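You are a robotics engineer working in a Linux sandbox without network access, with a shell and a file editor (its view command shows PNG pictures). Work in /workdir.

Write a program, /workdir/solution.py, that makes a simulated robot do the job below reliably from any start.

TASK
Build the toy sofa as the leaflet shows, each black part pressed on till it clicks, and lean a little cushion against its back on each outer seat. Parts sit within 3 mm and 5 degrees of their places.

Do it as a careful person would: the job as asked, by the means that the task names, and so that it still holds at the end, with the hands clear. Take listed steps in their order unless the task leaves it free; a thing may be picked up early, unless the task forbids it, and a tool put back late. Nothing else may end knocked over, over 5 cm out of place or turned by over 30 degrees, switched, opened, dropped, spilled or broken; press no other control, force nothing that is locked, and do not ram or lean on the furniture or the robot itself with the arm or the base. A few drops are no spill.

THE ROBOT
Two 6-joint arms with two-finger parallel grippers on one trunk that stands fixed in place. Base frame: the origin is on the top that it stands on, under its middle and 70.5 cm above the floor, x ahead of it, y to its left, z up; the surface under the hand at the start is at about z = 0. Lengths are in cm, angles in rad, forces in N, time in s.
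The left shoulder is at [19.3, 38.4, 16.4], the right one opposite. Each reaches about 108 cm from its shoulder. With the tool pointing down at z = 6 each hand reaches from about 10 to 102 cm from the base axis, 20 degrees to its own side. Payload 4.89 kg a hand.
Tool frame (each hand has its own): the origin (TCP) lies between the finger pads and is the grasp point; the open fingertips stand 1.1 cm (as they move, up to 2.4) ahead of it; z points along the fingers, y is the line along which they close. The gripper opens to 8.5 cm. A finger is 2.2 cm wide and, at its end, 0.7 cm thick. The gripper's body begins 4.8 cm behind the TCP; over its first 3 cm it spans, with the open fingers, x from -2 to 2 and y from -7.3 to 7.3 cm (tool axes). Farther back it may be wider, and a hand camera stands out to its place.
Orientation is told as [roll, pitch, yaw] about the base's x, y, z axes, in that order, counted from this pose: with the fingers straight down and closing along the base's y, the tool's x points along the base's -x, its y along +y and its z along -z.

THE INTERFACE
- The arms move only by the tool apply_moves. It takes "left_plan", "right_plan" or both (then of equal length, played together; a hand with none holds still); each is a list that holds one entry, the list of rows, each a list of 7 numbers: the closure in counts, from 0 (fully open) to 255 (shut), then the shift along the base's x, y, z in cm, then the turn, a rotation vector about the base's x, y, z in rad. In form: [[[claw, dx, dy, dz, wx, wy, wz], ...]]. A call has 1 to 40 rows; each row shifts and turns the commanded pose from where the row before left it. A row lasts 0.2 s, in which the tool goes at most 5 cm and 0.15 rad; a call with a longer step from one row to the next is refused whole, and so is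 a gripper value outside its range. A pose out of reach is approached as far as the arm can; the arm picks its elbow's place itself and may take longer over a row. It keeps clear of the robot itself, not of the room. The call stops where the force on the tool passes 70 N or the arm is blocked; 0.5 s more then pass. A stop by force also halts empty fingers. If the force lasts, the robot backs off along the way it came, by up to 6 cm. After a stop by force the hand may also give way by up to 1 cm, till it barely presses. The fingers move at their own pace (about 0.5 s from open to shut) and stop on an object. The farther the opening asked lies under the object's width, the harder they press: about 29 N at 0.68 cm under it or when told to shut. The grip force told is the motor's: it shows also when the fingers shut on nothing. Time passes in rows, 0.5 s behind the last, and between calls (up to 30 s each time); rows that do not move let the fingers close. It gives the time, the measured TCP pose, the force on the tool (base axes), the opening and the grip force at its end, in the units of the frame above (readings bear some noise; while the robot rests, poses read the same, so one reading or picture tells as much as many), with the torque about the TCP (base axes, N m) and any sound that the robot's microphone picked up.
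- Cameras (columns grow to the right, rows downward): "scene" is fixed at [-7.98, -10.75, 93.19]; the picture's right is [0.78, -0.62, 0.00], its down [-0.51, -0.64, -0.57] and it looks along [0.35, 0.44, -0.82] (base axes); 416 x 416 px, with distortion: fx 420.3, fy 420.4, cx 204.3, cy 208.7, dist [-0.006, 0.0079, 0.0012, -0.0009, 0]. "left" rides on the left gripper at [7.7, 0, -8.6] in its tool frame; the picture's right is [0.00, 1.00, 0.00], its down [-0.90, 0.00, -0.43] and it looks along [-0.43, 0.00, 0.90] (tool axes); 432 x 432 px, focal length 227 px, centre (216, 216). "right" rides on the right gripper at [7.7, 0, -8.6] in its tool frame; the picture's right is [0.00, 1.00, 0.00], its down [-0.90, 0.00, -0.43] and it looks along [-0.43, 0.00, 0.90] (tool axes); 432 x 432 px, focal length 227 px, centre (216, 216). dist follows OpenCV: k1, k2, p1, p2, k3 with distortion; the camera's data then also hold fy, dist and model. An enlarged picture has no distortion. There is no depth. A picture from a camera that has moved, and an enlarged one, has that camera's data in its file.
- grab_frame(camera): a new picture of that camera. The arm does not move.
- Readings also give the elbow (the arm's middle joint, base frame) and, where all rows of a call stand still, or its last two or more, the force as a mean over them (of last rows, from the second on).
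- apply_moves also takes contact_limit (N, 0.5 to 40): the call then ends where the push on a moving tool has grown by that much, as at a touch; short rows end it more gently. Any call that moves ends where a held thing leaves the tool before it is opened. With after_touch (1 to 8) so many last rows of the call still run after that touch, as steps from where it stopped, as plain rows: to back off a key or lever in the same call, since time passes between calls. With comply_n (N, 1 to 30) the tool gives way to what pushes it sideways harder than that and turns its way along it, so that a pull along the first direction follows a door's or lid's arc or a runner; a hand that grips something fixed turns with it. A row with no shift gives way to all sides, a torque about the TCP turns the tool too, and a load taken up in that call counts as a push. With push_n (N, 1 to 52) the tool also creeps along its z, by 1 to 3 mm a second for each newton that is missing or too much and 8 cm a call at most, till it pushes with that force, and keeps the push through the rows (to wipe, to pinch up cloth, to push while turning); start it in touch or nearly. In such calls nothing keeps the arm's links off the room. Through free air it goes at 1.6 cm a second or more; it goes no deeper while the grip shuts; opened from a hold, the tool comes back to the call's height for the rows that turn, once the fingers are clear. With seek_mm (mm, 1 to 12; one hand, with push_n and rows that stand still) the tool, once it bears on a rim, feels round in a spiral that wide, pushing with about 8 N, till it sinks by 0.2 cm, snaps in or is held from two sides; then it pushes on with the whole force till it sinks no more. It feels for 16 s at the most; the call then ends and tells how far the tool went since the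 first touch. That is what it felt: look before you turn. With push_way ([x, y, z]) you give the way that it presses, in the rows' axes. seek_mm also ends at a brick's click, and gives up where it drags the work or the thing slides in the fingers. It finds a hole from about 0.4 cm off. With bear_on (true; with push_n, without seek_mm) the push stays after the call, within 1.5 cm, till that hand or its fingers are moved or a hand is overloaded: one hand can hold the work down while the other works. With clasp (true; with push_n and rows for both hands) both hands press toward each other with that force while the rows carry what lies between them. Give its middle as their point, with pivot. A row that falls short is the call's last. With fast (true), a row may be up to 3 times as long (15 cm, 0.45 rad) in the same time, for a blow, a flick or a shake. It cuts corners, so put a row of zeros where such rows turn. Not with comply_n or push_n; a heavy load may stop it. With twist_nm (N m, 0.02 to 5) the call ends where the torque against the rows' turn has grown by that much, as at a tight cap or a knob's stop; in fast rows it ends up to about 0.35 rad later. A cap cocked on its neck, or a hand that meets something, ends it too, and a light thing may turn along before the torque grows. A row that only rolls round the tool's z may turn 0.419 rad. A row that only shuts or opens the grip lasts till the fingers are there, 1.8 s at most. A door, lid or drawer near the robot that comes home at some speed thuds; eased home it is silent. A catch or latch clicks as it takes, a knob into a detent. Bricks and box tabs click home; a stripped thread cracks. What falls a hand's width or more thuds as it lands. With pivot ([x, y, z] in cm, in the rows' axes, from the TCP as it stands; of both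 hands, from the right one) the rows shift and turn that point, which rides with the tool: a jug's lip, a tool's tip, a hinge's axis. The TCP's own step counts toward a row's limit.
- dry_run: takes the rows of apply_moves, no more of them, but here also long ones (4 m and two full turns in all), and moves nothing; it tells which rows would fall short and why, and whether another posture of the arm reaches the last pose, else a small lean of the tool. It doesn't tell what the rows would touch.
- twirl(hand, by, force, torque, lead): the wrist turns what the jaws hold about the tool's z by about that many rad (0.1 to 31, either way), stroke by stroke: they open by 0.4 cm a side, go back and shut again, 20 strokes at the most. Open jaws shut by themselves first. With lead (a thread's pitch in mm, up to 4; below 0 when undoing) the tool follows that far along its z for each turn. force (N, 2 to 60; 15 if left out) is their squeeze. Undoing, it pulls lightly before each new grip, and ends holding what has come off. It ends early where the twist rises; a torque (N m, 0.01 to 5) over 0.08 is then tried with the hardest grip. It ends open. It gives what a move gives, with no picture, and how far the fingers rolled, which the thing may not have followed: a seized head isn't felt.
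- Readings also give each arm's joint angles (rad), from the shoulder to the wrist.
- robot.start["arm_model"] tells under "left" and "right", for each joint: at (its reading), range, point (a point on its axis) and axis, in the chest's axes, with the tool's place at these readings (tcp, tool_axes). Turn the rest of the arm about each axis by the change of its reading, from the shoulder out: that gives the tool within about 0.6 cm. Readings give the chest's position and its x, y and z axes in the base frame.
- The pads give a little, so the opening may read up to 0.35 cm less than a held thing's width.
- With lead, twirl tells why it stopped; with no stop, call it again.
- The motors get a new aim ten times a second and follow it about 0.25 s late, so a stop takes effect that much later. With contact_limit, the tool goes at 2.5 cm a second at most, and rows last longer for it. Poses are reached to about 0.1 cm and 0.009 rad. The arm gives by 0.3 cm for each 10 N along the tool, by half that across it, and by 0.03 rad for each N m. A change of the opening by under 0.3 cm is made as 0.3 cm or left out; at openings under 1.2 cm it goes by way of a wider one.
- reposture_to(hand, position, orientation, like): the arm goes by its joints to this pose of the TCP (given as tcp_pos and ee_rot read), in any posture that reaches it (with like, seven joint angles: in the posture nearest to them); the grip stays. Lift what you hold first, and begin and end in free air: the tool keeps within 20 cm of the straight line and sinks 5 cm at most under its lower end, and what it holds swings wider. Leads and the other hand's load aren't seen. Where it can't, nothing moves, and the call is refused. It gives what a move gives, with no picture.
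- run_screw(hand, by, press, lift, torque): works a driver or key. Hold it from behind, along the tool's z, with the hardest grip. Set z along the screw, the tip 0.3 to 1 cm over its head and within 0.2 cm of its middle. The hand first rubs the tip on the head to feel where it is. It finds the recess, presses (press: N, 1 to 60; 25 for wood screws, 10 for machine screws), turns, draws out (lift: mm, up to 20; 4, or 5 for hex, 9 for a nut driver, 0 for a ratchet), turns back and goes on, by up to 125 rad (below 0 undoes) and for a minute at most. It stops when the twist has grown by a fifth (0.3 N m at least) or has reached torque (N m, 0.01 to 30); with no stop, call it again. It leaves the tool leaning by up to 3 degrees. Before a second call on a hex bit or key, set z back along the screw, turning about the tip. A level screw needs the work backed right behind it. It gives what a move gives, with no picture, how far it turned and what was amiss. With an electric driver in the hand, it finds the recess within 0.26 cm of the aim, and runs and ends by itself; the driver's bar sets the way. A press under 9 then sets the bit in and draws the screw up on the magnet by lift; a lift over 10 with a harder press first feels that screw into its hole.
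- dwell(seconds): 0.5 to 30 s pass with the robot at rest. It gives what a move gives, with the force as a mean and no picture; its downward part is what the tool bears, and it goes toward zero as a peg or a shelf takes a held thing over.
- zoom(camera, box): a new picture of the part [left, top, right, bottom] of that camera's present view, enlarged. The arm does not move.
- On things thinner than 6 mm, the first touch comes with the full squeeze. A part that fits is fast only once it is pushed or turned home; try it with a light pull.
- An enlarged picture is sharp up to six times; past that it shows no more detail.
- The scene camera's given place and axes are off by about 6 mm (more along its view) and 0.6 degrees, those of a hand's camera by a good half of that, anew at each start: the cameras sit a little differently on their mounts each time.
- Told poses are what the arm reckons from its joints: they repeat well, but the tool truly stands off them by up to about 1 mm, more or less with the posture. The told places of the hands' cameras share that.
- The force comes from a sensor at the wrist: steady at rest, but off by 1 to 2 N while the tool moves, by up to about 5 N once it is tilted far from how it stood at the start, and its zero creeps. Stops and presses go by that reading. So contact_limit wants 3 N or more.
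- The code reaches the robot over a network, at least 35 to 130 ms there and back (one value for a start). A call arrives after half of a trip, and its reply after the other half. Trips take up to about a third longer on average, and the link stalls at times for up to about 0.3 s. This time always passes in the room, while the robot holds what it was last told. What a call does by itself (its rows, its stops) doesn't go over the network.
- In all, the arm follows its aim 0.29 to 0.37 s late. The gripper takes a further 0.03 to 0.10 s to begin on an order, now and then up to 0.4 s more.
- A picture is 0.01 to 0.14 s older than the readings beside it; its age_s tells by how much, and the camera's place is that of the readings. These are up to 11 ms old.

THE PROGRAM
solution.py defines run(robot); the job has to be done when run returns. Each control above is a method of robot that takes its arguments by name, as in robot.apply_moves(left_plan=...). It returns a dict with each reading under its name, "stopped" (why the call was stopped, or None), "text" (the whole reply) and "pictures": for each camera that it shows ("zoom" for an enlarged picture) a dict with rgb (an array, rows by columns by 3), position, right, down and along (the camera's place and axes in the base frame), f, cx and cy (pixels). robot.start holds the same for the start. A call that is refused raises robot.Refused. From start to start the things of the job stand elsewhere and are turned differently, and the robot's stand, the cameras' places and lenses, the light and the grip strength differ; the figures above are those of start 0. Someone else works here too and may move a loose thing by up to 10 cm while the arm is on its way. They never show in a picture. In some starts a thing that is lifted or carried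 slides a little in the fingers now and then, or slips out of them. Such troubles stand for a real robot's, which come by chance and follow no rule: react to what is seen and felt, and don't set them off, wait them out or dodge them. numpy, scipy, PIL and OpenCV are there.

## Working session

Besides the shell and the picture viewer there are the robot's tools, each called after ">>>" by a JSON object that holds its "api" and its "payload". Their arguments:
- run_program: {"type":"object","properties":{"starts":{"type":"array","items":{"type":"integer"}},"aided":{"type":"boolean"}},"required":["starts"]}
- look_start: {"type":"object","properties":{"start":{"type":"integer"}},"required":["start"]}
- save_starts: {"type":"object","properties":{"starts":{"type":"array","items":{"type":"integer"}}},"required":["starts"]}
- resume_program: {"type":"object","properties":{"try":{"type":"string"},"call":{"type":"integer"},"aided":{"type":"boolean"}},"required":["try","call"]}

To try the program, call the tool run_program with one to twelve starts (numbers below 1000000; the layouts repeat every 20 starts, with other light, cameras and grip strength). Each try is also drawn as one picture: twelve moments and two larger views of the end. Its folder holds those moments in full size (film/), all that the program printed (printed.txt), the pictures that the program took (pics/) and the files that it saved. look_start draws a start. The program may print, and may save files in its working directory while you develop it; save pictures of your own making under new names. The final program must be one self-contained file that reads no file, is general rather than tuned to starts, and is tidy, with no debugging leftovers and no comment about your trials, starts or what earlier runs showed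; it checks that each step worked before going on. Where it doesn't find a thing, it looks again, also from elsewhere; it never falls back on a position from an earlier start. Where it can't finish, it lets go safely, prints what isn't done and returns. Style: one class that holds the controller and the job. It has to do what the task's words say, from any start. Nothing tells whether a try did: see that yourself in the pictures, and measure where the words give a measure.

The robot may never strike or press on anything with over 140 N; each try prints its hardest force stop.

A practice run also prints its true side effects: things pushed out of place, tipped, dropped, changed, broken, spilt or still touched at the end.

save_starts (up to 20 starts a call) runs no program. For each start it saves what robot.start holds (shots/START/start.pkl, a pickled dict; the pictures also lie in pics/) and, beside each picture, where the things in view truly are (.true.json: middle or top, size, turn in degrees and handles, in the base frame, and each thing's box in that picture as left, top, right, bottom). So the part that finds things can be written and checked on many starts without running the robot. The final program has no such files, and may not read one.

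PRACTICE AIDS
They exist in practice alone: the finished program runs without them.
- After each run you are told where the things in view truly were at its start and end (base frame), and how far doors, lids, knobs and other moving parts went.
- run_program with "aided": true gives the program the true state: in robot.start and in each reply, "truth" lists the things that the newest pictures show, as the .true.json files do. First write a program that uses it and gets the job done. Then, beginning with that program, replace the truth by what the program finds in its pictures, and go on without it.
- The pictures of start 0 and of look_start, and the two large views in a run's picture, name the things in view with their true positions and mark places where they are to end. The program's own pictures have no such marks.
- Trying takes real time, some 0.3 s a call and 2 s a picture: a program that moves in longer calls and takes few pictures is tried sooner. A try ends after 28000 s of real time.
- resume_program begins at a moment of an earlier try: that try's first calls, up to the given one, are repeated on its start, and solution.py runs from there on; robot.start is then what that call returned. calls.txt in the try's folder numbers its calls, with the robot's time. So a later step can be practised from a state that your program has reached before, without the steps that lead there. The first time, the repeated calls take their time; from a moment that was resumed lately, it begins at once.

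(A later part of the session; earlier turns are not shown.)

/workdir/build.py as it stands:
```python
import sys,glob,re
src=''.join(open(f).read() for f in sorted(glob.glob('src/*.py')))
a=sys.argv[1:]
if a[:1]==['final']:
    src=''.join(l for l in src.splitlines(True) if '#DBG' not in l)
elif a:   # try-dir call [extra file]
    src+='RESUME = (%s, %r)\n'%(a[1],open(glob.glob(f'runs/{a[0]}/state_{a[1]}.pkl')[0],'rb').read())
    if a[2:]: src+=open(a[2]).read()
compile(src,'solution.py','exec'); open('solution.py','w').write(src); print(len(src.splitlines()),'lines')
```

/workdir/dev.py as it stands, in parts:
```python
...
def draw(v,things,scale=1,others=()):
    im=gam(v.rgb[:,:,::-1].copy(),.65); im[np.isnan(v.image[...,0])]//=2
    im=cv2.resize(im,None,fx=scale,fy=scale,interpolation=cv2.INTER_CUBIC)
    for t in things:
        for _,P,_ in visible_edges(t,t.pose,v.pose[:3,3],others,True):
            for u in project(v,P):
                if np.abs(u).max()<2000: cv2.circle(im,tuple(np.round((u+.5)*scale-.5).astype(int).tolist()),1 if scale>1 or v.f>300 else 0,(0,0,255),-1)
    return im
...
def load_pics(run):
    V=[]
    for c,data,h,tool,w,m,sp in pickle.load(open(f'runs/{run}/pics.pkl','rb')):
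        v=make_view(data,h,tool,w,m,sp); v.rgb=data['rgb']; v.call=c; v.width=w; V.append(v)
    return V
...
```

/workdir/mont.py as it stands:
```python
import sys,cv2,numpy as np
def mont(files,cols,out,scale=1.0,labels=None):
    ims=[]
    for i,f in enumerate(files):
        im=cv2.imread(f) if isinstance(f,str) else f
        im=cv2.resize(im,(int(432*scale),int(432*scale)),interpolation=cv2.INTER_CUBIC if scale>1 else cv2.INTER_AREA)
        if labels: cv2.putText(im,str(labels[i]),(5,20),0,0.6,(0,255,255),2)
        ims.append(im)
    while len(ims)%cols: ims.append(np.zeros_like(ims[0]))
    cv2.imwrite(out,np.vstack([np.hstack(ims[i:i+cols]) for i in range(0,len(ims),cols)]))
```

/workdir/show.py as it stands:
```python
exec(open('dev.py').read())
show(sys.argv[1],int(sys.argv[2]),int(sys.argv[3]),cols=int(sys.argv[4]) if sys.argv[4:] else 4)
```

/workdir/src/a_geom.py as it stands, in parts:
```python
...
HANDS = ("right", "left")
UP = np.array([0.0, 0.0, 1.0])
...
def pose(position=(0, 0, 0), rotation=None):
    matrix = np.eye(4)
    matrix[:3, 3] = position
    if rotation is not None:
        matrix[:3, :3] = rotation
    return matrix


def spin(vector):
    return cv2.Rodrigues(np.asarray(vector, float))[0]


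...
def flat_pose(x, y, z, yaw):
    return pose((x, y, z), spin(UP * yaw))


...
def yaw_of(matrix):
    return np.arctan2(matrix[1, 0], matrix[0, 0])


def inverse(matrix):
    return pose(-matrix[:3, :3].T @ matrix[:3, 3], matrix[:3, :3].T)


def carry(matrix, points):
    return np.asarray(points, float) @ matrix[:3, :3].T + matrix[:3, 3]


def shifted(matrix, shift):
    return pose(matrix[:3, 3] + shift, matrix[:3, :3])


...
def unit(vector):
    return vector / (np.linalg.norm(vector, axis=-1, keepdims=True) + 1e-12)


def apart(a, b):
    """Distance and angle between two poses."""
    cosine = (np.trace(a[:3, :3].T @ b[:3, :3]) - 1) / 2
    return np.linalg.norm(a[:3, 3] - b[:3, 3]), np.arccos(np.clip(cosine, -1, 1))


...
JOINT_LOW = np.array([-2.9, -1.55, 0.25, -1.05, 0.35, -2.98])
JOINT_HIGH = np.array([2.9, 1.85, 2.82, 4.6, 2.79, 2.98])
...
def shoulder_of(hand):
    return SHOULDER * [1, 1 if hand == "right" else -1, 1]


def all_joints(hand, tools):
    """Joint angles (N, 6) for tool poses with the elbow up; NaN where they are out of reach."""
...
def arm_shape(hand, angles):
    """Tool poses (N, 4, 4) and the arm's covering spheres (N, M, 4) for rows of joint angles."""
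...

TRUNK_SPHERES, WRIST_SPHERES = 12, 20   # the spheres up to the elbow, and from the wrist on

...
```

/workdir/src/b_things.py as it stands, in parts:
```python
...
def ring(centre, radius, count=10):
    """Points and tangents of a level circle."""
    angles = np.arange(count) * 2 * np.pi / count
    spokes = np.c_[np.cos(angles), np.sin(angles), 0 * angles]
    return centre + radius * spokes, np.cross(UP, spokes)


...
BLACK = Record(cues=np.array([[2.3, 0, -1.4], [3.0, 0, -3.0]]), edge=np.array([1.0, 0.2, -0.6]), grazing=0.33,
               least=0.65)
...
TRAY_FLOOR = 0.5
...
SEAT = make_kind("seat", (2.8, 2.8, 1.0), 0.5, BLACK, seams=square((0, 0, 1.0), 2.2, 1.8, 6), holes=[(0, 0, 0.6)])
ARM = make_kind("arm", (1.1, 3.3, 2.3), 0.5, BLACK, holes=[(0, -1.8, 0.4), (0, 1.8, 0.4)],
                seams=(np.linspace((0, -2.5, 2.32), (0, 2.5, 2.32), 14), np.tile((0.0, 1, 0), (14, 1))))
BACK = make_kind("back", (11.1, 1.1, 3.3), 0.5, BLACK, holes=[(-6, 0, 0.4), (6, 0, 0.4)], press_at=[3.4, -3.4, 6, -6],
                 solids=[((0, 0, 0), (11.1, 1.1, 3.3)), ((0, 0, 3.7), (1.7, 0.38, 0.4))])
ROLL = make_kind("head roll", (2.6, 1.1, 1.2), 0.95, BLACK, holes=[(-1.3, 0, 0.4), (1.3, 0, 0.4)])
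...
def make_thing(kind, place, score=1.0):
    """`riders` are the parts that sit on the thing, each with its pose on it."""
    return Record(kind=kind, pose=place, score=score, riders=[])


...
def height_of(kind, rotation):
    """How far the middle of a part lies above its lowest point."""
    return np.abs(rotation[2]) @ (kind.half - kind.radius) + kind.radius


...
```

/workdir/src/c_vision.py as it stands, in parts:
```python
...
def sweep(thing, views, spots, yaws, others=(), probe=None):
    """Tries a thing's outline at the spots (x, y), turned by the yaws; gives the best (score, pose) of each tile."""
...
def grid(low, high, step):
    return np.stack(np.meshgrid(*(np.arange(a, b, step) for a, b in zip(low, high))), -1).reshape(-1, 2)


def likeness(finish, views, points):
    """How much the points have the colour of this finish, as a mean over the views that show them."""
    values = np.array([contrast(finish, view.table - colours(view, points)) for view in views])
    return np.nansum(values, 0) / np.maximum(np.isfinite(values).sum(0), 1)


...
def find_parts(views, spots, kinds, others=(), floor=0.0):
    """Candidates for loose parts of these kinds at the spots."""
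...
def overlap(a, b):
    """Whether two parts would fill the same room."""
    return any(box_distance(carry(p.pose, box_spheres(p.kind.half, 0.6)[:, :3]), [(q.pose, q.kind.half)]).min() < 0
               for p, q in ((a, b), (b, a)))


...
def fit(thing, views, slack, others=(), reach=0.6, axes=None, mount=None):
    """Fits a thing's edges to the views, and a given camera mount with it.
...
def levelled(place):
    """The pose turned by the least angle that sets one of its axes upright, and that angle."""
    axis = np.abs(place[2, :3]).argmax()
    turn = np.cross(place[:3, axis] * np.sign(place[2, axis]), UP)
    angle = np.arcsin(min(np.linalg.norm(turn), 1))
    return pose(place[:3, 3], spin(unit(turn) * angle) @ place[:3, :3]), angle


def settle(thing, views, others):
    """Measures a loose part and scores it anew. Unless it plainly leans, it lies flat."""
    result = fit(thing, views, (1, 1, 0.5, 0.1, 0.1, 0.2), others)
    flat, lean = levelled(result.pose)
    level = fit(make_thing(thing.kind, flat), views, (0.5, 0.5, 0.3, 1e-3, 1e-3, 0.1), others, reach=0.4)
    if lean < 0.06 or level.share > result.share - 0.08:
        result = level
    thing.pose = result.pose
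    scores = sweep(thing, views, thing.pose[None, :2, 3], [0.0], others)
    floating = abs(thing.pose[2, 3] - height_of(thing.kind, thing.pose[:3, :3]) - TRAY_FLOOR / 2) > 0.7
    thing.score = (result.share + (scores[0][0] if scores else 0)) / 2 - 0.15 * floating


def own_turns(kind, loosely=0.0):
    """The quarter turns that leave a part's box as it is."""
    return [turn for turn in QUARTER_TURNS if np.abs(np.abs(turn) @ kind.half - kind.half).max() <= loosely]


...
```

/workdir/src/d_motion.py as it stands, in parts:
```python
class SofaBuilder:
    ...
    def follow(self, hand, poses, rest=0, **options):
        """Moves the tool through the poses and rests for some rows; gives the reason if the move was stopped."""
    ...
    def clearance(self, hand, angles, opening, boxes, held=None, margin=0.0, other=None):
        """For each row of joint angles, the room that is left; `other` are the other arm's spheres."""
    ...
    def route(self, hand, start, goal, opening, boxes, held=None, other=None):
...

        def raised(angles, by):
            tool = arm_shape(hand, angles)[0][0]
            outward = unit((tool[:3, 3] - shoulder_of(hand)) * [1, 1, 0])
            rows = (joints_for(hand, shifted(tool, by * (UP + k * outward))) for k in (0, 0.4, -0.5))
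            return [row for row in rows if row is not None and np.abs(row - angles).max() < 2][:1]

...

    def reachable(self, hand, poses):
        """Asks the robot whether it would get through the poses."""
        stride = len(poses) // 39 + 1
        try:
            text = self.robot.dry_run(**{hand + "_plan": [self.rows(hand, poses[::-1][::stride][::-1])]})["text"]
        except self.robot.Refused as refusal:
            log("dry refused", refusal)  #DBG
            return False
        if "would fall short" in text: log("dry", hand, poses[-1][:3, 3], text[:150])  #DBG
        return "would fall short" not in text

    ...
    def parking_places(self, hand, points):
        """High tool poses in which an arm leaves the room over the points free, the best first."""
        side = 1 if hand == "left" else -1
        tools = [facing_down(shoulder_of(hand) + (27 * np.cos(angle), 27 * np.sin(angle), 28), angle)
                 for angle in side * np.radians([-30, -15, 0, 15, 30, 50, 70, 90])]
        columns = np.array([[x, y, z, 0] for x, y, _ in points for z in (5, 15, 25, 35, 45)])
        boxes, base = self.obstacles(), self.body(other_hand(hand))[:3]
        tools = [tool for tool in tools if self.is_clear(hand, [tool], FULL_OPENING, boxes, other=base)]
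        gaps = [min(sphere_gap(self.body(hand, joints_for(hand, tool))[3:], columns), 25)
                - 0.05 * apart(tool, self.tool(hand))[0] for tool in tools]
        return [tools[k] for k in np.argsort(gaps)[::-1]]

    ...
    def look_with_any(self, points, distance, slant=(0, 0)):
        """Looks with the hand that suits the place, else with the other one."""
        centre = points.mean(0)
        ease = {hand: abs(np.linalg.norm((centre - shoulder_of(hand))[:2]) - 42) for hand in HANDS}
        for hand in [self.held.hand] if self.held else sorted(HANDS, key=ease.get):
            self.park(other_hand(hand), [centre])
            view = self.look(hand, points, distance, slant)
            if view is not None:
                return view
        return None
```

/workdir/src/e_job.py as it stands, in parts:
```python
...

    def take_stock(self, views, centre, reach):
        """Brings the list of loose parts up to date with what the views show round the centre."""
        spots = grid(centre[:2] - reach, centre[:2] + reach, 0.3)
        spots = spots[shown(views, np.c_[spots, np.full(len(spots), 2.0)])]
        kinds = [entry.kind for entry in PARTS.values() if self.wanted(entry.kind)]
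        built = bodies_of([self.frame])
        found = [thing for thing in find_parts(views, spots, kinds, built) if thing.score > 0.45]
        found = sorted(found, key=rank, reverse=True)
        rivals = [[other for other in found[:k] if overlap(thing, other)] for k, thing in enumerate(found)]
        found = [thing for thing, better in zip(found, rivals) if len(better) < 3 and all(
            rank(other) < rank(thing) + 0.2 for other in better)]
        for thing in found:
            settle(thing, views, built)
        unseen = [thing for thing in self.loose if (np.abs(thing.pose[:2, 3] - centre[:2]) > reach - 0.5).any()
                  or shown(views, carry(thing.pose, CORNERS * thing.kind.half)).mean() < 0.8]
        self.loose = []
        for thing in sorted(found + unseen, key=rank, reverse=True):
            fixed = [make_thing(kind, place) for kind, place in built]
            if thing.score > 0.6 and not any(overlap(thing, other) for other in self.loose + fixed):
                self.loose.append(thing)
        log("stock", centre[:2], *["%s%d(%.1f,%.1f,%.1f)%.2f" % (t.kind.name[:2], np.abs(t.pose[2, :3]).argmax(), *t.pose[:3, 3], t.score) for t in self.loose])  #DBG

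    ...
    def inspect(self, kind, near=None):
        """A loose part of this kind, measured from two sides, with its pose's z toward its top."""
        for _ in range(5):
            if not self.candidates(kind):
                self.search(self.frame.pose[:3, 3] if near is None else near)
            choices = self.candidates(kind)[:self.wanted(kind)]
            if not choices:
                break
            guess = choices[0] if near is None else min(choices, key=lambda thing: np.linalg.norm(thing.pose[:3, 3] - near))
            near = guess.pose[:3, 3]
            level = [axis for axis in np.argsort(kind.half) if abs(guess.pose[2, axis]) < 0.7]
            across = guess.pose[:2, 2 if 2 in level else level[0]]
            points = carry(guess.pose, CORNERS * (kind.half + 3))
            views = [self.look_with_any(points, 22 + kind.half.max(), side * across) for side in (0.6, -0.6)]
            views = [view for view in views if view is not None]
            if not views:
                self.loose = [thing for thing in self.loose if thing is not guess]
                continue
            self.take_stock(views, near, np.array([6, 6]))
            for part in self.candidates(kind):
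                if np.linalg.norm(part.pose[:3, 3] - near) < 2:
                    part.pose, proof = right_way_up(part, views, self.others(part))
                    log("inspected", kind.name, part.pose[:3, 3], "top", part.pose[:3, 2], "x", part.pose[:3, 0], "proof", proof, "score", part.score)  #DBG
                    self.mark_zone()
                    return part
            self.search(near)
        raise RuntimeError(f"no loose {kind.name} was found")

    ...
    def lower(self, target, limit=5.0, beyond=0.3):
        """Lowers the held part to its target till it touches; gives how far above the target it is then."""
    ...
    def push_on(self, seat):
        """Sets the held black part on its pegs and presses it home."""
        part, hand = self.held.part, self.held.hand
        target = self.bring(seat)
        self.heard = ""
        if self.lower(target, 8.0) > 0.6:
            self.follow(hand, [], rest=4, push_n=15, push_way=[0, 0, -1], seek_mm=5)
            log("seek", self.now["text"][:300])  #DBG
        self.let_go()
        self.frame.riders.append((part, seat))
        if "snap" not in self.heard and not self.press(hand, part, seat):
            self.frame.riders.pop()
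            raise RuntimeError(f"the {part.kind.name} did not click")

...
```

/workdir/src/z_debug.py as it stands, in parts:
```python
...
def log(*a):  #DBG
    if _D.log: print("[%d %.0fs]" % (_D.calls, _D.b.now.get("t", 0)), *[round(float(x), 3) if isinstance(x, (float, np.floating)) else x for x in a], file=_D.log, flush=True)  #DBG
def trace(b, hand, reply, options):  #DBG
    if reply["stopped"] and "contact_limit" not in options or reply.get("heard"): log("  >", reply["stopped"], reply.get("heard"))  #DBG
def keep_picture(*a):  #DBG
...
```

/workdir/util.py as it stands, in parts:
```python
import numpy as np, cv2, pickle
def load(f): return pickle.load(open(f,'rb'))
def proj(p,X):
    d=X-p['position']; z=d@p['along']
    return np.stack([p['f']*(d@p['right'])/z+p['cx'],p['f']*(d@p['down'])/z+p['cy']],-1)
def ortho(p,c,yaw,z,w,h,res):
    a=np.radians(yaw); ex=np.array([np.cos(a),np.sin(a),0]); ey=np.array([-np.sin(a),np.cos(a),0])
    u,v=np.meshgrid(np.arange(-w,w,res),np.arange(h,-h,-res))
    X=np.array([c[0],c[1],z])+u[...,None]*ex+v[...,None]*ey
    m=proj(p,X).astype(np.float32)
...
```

```bash
cd /workdir; cat > t9.py <<'E'
exec(open('dev.py').read())
V={v.call:v for v in load_pics('009_start4')}; print(list(V)); ims=[]
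for calls,t in (((120,123),make_thing(SEAT,flat_pose(23.1,-22.8,1.5,np.radians(-85)))),((151,154),make_thing(ARM,flat_pose(22.2,29.6,1.6,0.1)@pose((0,0,0),spin((0,np.pi/2,0)))))):
    vs=[V[c] for c in calls]
    r=fit(t,vs,(.5,.5,.02,1e-3,1e-3,.1),[],reach=.4); t.pose=r.pose; print(r.share,r.count,r.pose[:3,3],np.degrees(yaw_of(r.pose)),sweep(t,vs,t.pose[None,:2,3],[0.0])[0][0],[fit(t,[v],[1e-3]*6,reach=.2).share for v in vs])
    ims+=[draw(v,[t]) for v in vs]
cv2.imwrite('v/a.png',np.hstack(ims))
E
python3 t9.py
```

```text
[5, 8, 11, 16, 19, 22, 25, 30, 33, 36, 39, 44, 47, 52, 55, 60, 63, 68, 75, 78, 79, 92, 95, 100, 107, 110, 111, 120, 123, 128, 135, 138, 139, 151, 154, 159, 166, 173, 178, 183]
0.7533333333333333 150 [ 23.22 -22.72   1.49] -85.35520456146308 0.6145138740539551 [0.7333333333333333, 0.7866666666666666]
0.7039473684210527 152 [22.16 29.58  1.6 ] -89.1214332095577 0.7192062031139027 [0.7123287671232876, 0.6962025316455697]
```

View /workdir/v/a.png

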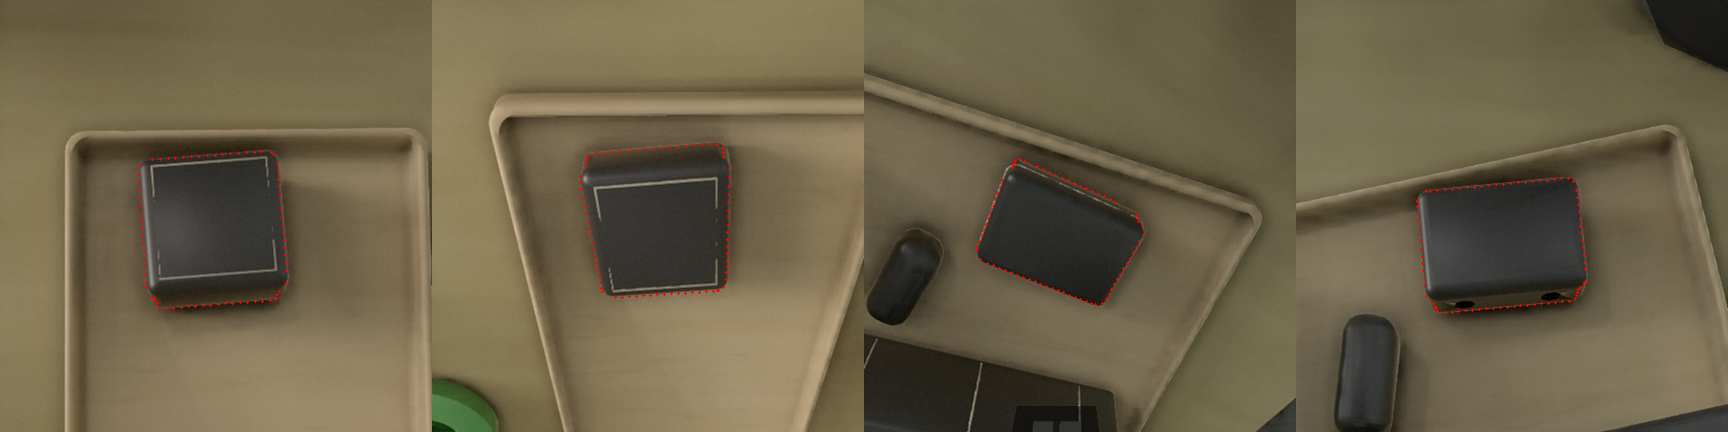

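```bash
cd /workdir; python3 - <<'E'
def sub(f,*pairs):
    s=open(f).read()
    for a,b in zip(pairs[::2],pairs[1::2]):
        assert s.count(a)==1,(f,a,s.count(a)); s=s.replace(a,b)
    open(f,'w').write(s)
def between(f,a,b,new):
    s=open(f).read(); i=s.index(a); j=s.index(b,i); open(f,'w').write(s[:i]+new+s[j:])
open('ed.py','w').write('''def sub(f,*pairs):
    s=open(f).read()
    for a,b in zip(pairs[::2],pairs[1::2]):
        assert s.count(a)==1,(f,a,s.count(a)); s=s.replace(a,b)
    open(f,'w').write(s)
def between(f,a,b,new):
    s=open(f).read(); i=s.index(a); j=s.index(b,i); open(f,'w').write(s[:i]+new+s[j:])
A,B,C,G,D,J,Z=['src/'+n+'.py' for n in ('a_geom','b_things','c_vision','c_wgrasp','d_motion','e_job','z_debug')]
''')
exec(open('ed.py').read())
between(C,'def settle(','def own_turns','''def settle(thing, views, others, floor, doubt):
    """Measures a loose part and scores it anew. Unless it plainly leans, it lies flat on a floor of about that level."""
    free = fit(thing, views, (1, 1, 0.5, 0.1, 0.1, 0.2), others)
    flat, lean = levelled(free.pose)
    flat[2, 3] = floor + height_of(thing.kind, flat[:3, :3])
    result = fit(make_thing(thing.kind, flat), views, (0.5, 0.5, doubt, 1e-3, 1e-3, 0.1), others, reach=0.4)
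    odd = free.share > result.share + 0.12 and (lean > 0.12 or free.pose[2, 3] > flat[2, 3] + 0.7)
    result = free if odd else result
    thing.pose = result.pose
    scores = sweep(thing, views, thing.pose[None, :2, 3], [0.0], others)
    thing.score = (result.share + (scores[0][0] if scores else 0)) / 2 - 0.1 * odd


''')
between(D,'        def raised(angles, by):','    def reachable','''        for between in detours(hand, start, end):
            stations = [start] + between + [end]
            angles = [start]
            for a, b in zip(stations, stations[1:]):
                tools = arm_shape(hand, np.linspace(a, b, 9))[0]
                shift, turn = np.max([apart(p, q) for p, q in zip(tools, tools[1:])], 0) * 8
                count = 1 + int(max(shift / 3.8, turn / 0.13, np.abs(b - a).max() / 0.16))
                angles += list(np.linspace(a, b, 2 * count + 1)[1:])
            room = self.clearance(hand, np.array(angles), opening, boxes, held, 1.2, other)
            so_far = np.minimum(np.maximum.accumulate(room), np.maximum.accumulate(room[::-1])[::-1])
            if (room > np.minimum(so_far, 0) - 0.2).all():
                tools = arm_shape(hand, np.array(angles[2::2]))[0]
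                if np.abs(all_joints(hand, tools) - angles[2::2]).max() < 0.1:
                    return list(tools[:-1]) + [goal]
        return None

''')
sub(A,'''TRUNK_SPHERES, WRIST_SPHERES =''','''def raised(hand, angles, by):
    """A list with the joint angles that have the tool so much higher, if there are any."""
    tool = arm_shape(hand, angles)[0][0]
    outward = unit((tool[:3, 3] - shoulder_of(hand)) * [1, 1, 0])
    rows = all_joints(hand, [shifted(tool, by * (UP + k * outward)) for k in (0, 0.4, -0.5)])
    return [row for row in rows if np.abs(row - angles).max() < 2][:1]


def detours(hand, start, end):
    """Lists of joint angles to pass on the way from start to end, the plainest first."""
    yield []
    for by in (3, 7, 12, 20):
        first, last = raised(hand, start, by), raised(hand, end, by)
        yield from (first, last, first + last)
    swing = np.eye(6)[0] * np.clip(end[0] - start[0], -0.5, 0.5)
    for by in (4, 9):
        first, last = raised(hand, start, by), raised(hand, end, by)
        yield first + [row + swing for row in first] + last
        yield first + [row - swing for row in last] + last
    for by, share, (lift, elbow) in itertools.product((5, 15), (0.0, 0.5, 1.0), ((0.1, 1.5), (-0.3, 1.9))):
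        pan, roll = (start + (end - start) * share)[[0, 5]]
        high = np.array([pan, lift, elbow, lift + elbow, np.pi / 2, roll])
        yield raised(hand, start, by) + [high] + raised(hand, end, by)
    chance = np.random.default_rng(0)
    for by in (4, 9) * 15:
        rows = start + np.sort(chance.random((2, 1)), 0) * (end - start) + chance.normal(0, 0.3, (2, 6))
        yield raised(hand, start, by) + list(rows.clip(JOINT_LOW + 0.1, JOINT_HIGH - 0.1)) + raised(hand, end, by)


TRUNK_SPHERES, WRIST_SPHERES =''')
sub(D,"(27 * np.cos(angle), 27 * np.sin(angle), 28)","(27 * np.cos(angle), 27 * np.sin(angle), 37)",
 "for z in (5, 15, 25, 35, 45)]","for z in (5, 15, 25, 35, 45)]",
 '''        ease = {hand: abs(np.linalg.norm((centre - shoulder_of(hand))[:2]) - 42) for hand in HANDS}
''','''        ease = {hand: abs(np.linalg.norm((centre - shoulder_of(hand))[:2]) - 48) + 0.5 * self.tool(hand)[2, 3]
                for hand in HANDS}
''')
sub(J,'''            settle(thing, views, built)
''','''            settle(thing, views, built, *self.floor_under(thing))
''','''    def take_stock(self, views, centre, reach):
''','''    def floor_under(self, thing):
        """The level of what a loose part lies on, and how unsure that is."""
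        for tray in self.trays:
            if (np.abs(carry(inverse(tray.pose), thing.pose[:3, 3])) < tray.kind.half)[:2].all():
                return TRAY_FLOOR, 0.03
        return (0.0, 0.03) if len(self.trays) == 2 else (TRAY_FLOOR, 0.1)

    def take_stock(self, views, centre, reach, least=0.6):
''',"if thing.score > 0.6 and not any","if thing.score > (least if thing.score < 1 and any(thing is new for new in found) else 0) and not any",
"self.take_stock(views, near, np.array([6, 6]))","self.take_stock(views, near, np.array([6, 6]), 0.5)")
sub(J,'''        self.loose = []
        for thing in sorted(found + unseen, key=rank, reverse=True):
            fixed = [make_thing(kind, place) for kind, place in built]
            if thing.score > (least if thing.score < 1 and any(thing is new for new in found) else 0) and not any(overlap(thing, other) for other in self.loose + fixed):
''','''        self.loose, fixed = [], [make_thing(kind, place) for kind, place in built]
        for thing in sorted([thing for thing in found if thing.score > least] + unseen, key=rank, reverse=True):
            if not any(overlap(thing, other) for other in self.loose + fixed):
''','''        if self.lower(target, 8.0) > 0.6:
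            self.follow(hand, [], rest=4, push_n=15, push_way=[0, 0, -1], seek_mm=5)
            log("seek", self.now["text"][:300])  #DBG
''','''        if self.lower(target, 8.0) > 0.6:
            self.follow(hand, [], rest=4, push_n=15, push_way=[0, 0, -1], seek_mm=5)
            log("seek", self.now["text"][:300])  #DBG
        if "snap" not in self.heard:
            self.follow(hand, [], rest=4, push_n=18, push_way=[0, 0, -1])
            log("pushed", (self.tool(hand) @ self.held.in_tool - target)[:3, 3], self.now[hand + "_wrist_force"])  #DBG
''')
sub(Z,'''log("  >", reply["stopped"], reply.get("heard"))''','''log("  >", str(reply["stopped"])[:110], reply.get("heard"))''')
E
cat > x2.py <<'E'
_r=resumed
def resumed(b):
    for t in b.loose: t.pose[2,3]=0.5+height_of(t.kind,t.pose[:3,:3])
    _r(b)
E
python3 build.py 009_start4 148 x2.py
```

```text
1545 lines
```

>>> {"api": "resume_program", "payload": {"try": "009_start4", "call": 148}}

```text
start 4: the program ran to its end; ended at 465 s after 95 calls; force stops 0; side effects: none; picture: runs/011_start4/film.png
truly, at the start (base frame, cm): toy sofa frame middle [37.0, -1.6, 1.8], turned -151.0 degrees; toy cushion middle [47.1, -17.4, 2.8], turned -89.0 degrees; toy cushion middle [47.2, -24.8, 2.8], turned -89.0 degrees; toy sofa seat middle [23.1, -22.8, 1.5], turned -85.0 degrees; toy sofa seat middle [31.8, -19.9, 1.5], turned -88.0 degrees; toy sofa seat middle [40.5, -22.6, 1.5], turned -91.0 degrees; toy sofa arm middle [22.3, 29.5, 1.6], turned 178.0 degrees; toy sofa arm middle [26.7, 16.9, 2.8], turned -87.0 degrees; toy sofa back middle [33.2, 27.1, 4.2], turned -77.0 degrees; toy head roll middle [27.9, 24.1, 1.7], turned -5.0 degrees; yellow stacking ring middle [50.0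, -37.5, 6.1], turned -90.0 degrees; grey plush raccoon middle [71.9, 27.6, 9.0]; green and orange spiky ball middle [57.9, 31.9, 5.9], turned 11.0 degrees; toy sofa leaflet middle [65.2, -7.8, 13.3], turned -90.0 degrees; orange stacking ring middle [50.0, -37.5, 4.3], turned -90.0 degrees; teal fish ball middle [47.8, 33.4, 5.2], turned -90.0 degrees
truly, at the end (base frame, cm): toy sofa frame middle [37.1, -1.4, 1.8], turned -151.0 degrees; toy cushion middle [47.1, -17.4, 2.8], turned -89.0 degrees; toy cushion middle [47.2, -24.8, 2.8], turned -89.0 degrees; toy sofa seat middle [36.8, -0.9, 3.4], turned -61.0 degrees; toy sofa seat middle [41.8, 1.9, 3.4], turned -61.0 degrees; toy sofa seat middle [31.7, -3.7, 3.4], turned -60.0 degrees; toy sofa arm middle [27.8, -5.3, 4.7], turned -151.0 degrees; toy sofa arm middle [26.7, 16.9, 2.8], turned -87.0 degrees; toy sofa back middle [33.2, 27.1, 4.2], turned -77.0 degrees; toy head roll middle [27.9, 24.1, 1.7], turned -5.0 degrees; tray of sofa arms middle [28.3, 26.0, 0.7], turned -77.0 degrees; teal fish ball middle [47.8, 33.4, 5.2], turned -90.0 degrees; green and orange spiky ball middle [57.9, 31.9, 5.9], turned 11.0 degrees; clear scalloped dish middle [53.1, 35.8, 1.5], turned -90.0 degrees; pink and blue spiky ball middle [53.5, 41.9, 5.9], turned 13.0 degrees
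truly, parts that move: shape sorter lid turns from 0 (shut) to 115 (open) degrees: -0 at the start, -0 to -0 on the way, -0 at the end; left birch drawer slides from 0 (shut) to 304 (open) mm: 0 at the start, 0 to 0 on the way, 0 at the end; top grey drawer slides from 0 (shut) to 296 (open) mm: 0 at the start, 0 to 0 on the way, 0 at the end
45, in resumed
    _r(b)
    ~~^^^
  File "solution.py", line 1539, in resumed
    checkpoint(b, name); b.do_step(kind, seats)  #DBG
                         ~~~~~~~~~^^^^^^^^^^^^^
  File "solution.py", line 1471, in do_step
    part = self.inspect(kind, near)
  File "solution.py", line 1237, in inspect
    raise RuntimeError(f"no loose {kind.name} was found")
RuntimeError: no loose arm was found
```

```bash
cd /workdir; cat runs/011*/log.txt | cut -c1-240
```

```text
[148 267s] ===== left arm
[156 279s] stock [22.16 29.64] ar2(26.6,16.9,2.8)0.96 he2(27.8,24.1,1.7)0.98 ba2(33.1,27.2,3.8)0.78 cu2(47.3,-17.3,2.8)0.87 cu2(47.3,-24.7,2.8)0.85 ar0(22.2,29.6,1.6)0.70
[156 279s] inspected arm [22.17 29.57  1.59] top [-1.  -0.1  0. ] x [-0.  0. -1.] proof 1.124 score 0.696
[160 297s] plan right cost 6.436 width 6.6 grasp [-0.93  0.    0.  ] [1. 0. 0.] tilts 0.0 0.0 to [ 26.63 -21.44   1.6 ]
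[161 297s] hover 62 0.806 [ 0.27  0.03 -0.03] 0.267
[164 303s] gripped 6.6 38.7 [0.1, -0.5, 0.7] [ 0.03 -0.02 -0.09]
[168 310s] in hand 52 [1.0, 1.0] [-0.2   0.04  0.11] [-0.07  5.14 -0.12] [0.06 0.03 0.08 0.01 0.02 0.01] 6.6
[170 314s] lowered [ 0.01 -0.04  0.06] [0.0, 0.2, -0.3] stopped in row 11 (right hand): the force on the tool changed by as much as was asked; the commanded pose now lies on the row's line, as far along as the tool got
[178 332s] stock [ 26.63 -21.44] ar2(26.6,16.9,2.8)0.96 he2(27.8,24.1,1.7)0.98 ba2(33.1,27.2,3.8)0.78 cu2(47.3,-17.3,2.8)0.87 cu2(47.3,-24.7,2.8)0.85 ar0(26.7,-21.5,1.6)0.73
[178 332s] inspected arm [ 26.73 -21.47   1.58] top [0.5  0.86 0.  ] x [ 0. -0.  1.] proof 1.161 score 0.726
[180 337s] plan right cost 4.741 width 6.6 grasp [0.98 0.   0.69] [-0.5   0.   -0.87] tilts 1.047 0.524 to [27.7  -5.21  4.7 ]
[181 337s] hover 79 0.899 [ 0.07  0.19 -0.01] 0.863
[184 344s] gripped 6.6 36.3 [1.9, 1.6, -2.4] [ 0.04  0.02 -0.  ]
[188 349s] check frame 304 0.95 [ 0.11 -0.02 -0.  ] 0.109 [0.03 0.02 0.  ]
[191 352s] in hand 29 [0.9, 0.93] [ 0.19 -0.    0.16] [ 0.08 -0.7  -0.21] [0.08 0.07 0.11 0.02 0.03 0.02] 6.6
[192 352s] check frame 84 0.99 [-0.04 -0.01 -0.  ] 0.028 [0.05 0.06 0.01]
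[194 356s] lowered [-0.02 -0.04  1.16] [0.0, -0.9, -0.9] stopped in row 6 (right hand): the force on the tool changed by as much as was asked; the commanded pose now lies on the row's line, as far along as the tool got
[195 359s]   > stopped in row 4 (right hand): it sank and bears again, or is held from two sides; the commanded pose is now t snap
[195 359s] seek t: 359.4
left_tcp_pos: [29.37, 28.58, 53.42]
left_ee_rot: [0.002, 0.003, -0.522]
left_wrist_force: [-0.2, 0.4, -0.2]
left_mean force: [-0.17, 0.35, -0.24]
left_wrist_torque: [-0.03, -0.05, -0.02]
left_grip_width: 0.0
left_finger_force: 31.5
left_joint angles: [0.005, -0.447, 0.0, 1.393, 0.946, 1.574
[197 363s] ===== right arm
[203 376s] stock [26.57 16.92] he2(27.8,24.1,1.7)0.98 ba2(33.1,27.2,3.8)0.78 cu2(47.3,-17.3,2.8)0.87 cu2(47.3,-24.7,2.8)0.85
[203 376s] search for ['arm'] [26.   16.59  2.  ]
[206 379s] stock [26.   16.59] ba2(33.1,27.2,3.8)0.78 cu2(47.3,-17.3,2.8)0.87 ar2(26.8,16.9,2.8)0.84 cu2(47.3,-24.7,2.8)0.85 he2(28.1,24.3,1.7)0.70
[206 379s] no route right [26.79 19.16 20.58]
[212 397s] stock [26.79 16.92] ba2(33.1,27.2,3.8)0.78 cu2(47.3,-17.3,2.8)0.87 cu2(47.3,-24.7,2.8)0.85 he2(28.1,24.3,1.7)0.70
[212 397s] search for ['arm'] [26.   16.59  2.  ]
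[215 400s] stock [26.   16.59] ba2(33.1,27.2,3.8)0.78 cu2(47.3,-17.3,2.8)0.87 cu2(47.3,-24.7,2.8)0.85 ar2(26.8,16.9,2.8)0.82 he2(28.1,24.2,1.7)0.68
[215 400s] no route right [26.81 19.14 20.58]
[221 418s] stock [26.81 16.9 ] ba2(33.1,27.2,3.8)0.78 cu2(47.3,-17.3,2.8)0.87 cu2(47.3,-24.7,2.8)0.85 he2(28.1,24.2,1.7)0.68
[221 418s] search for ['arm'] [26.   16.59  2.  ]
[224 421s] stock [26.   16.59] ba2(33.2,27.1,3.8)0.80 ar2(26.7,16.9,2.8)0.85 cu2(47.3,-17.3,2.8)0.87 cu2(47.3,-24.7,2.8)0.85 he2(36.7,19.8,1.7)0.67 he2(28.1,24.2,1.7)0.64
[224 421s] no route right [26.73 19.13 20.58]
[230 440s] stock [26.73 16.89] ba2(33.2,27.1,3.8)0.80 cu2(47.3,-17.3,2.8)0.87 cu2(47.3,-24.7,2.8)0.85 he2(36.7,19.8,1.7)0.67 he2(28.1,24.2,1.7)0.64
[230 440s] search for ['arm'] [26.   16.59  2.  ]
[233 443s] stock [26.   16.59] ba2(33.2,27.1,3.8)0.81 ar2(26.8,16.9,2.8)0.85 cu2(47.3,-17.3,2.8)0.87 cu2(47.3,-24.7,2.8)0.85 he2(28.1,24.2,1.7)0.69 he2(36.7,19.8,1.7)0.64
[233 443s] no route right [26.77 19.13 20.58]
[239 461s] stock [26.77 16.89] ba2(33.2,27.1,3.8)0.81 cu2(47.3,-17.3,2.8)0.87 cu2(47.3,-24.7,2.8)0.85 he2(28.1,24.2,1.7)0.69 he2(36.7,19.8,1.7)0.64
[239 461s] search for ['arm'] [26.   16.59  2.  ]
[242 464s] stock [26.   16.59] ba2(33.2,27.1,3.8)0.81 cu2(47.3,-17.3,2.8)0.87 cu2(47.3,-24.7,2.8)0.85 ar2(26.8,16.9,2.8)0.82 he2(28.1,24.2,1.7)0.69
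[242 464s] Traceback (most recent call last):
  File "solution.py", line 1531, in debug_run
    resumed(b)  #DBG
    ~~~~~~~^^^
  File "solution.py", line 1545, in resumed
    _r(b)
    ~~^^^
  File "solution.py", line 1539, in resumed
    checkpoint(b, name); b.do_step(kind, seats)  #DBG
                         ~~~~~~~~~^^^^^^^^^^^^^
  File "solution.py", line 1471, in do_step
    part = self.inspect(kind, near)
  File "solution.py", line 1237, in inspect
    raise RuntimeError(f"no loose {kind.name} was found")
RuntimeError: no loose arm was found

[242 464s] end; cpu 37.131 pics 25
```

```bash
cd /workdir; python3 show.py 011_start4 160 213
```

```text
(no output)
```

View /workdir/v/a.png

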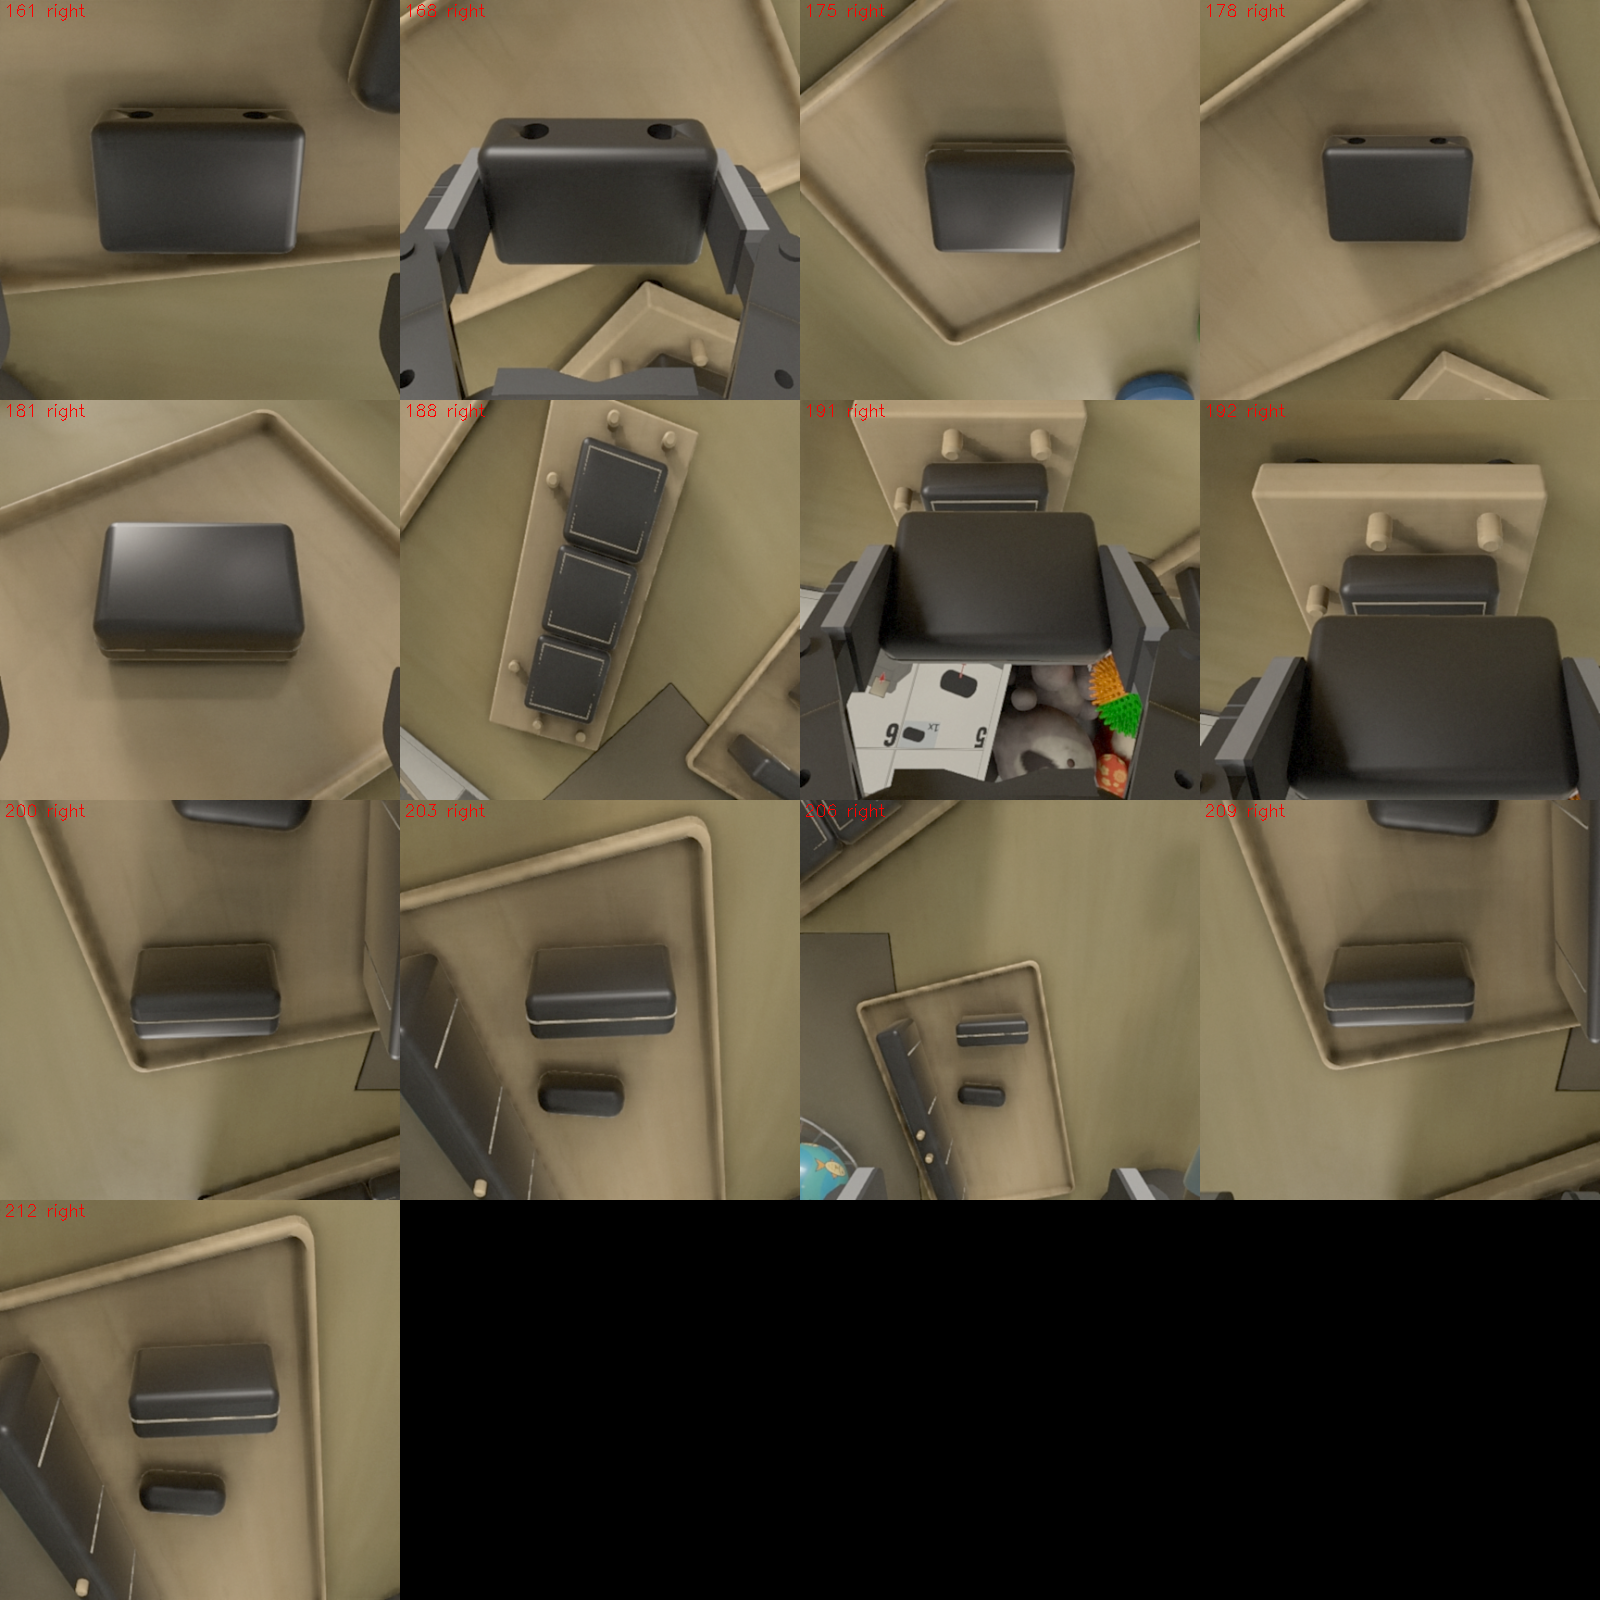

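```bash
cd /workdir; cat > t9.py <<'E'
exec(open('dev.py').read())
V={v.call:v for v in load_pics('011_start4')}
vs=[V[200],V[203]]; t=make_thing(ARM,flat_pose(26.7,16.9,2.8,np.radians(-87)))
print(sweep(t,vs,t.pose[None,:2,3],[0.0]))
for dx in np.arange(-.9,1,.3): 
    p=carry(t.pose,[(dx,0,1.75)]); print(round(dx,1),[likeness(BLACK,[v],p) for v in vs],[likeness(BLACK,[v],p[:,None]+ring(0,.4,6)[0]).mean().round(2) for v in vs])
print([v.table for v in vs])
spots=grid(t.pose[:2,3]-6,t.pose[:2,3]+6,.3)
for f in sorted(find_parts(vs,spots,[ARM,BACK,ROLL]),key=rank)[::-1][:6]: print(f.kind.name,f.pose[:3,3],f.score)
E
python3 t9.py
```

```text
[(0.4283734835111178, array([[ 0.05,  1.  ,  0.  , 26.7 ],
       [-1.  ,  0.05,  0.  , 16.9 ],
       [ 0.  ,  0.  ,  1.  ,  2.8 ],
       [ 0.  ,  0.  ,  0.  ,  1.  ]]))]
-0.9 [array([1.]), array([1.])] [0.77, 0.93]
-0.6 [array([1.]), array([1.])] [1.0, 1.0]
-0.3 [array([1.]), array([0.89])] [1.0, 0.99]
-0.0 [array([1.]), array([1.])] [0.91, 0.81]
0.3 [array([0.5]), array([1.])] [0.78, 0.99]
0.6 [array([0.83]), array([1.])] [0.6, 1.0]
0.9 [array([0.48]), array([1.])] [0.53, 1.0]
[array([4.32, 4.14, 3.7 ], dtype=float32), array([4.49, 4.33, 3.86], dtype=float32)]
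arm [26.7  17.2   2.55] 0.40147077120267427
arm [27.   16.9   2.55] 0.332109354719331
arm [27.   18.1   2.55] 0.13338912891436228
head roll [24.   16.3   1.45] 0.14094642193421072
head roll [29.4  16.3   1.45] 0.1368907610575358
head roll [24.6  17.2   2.85] 0.3245380028434422
```

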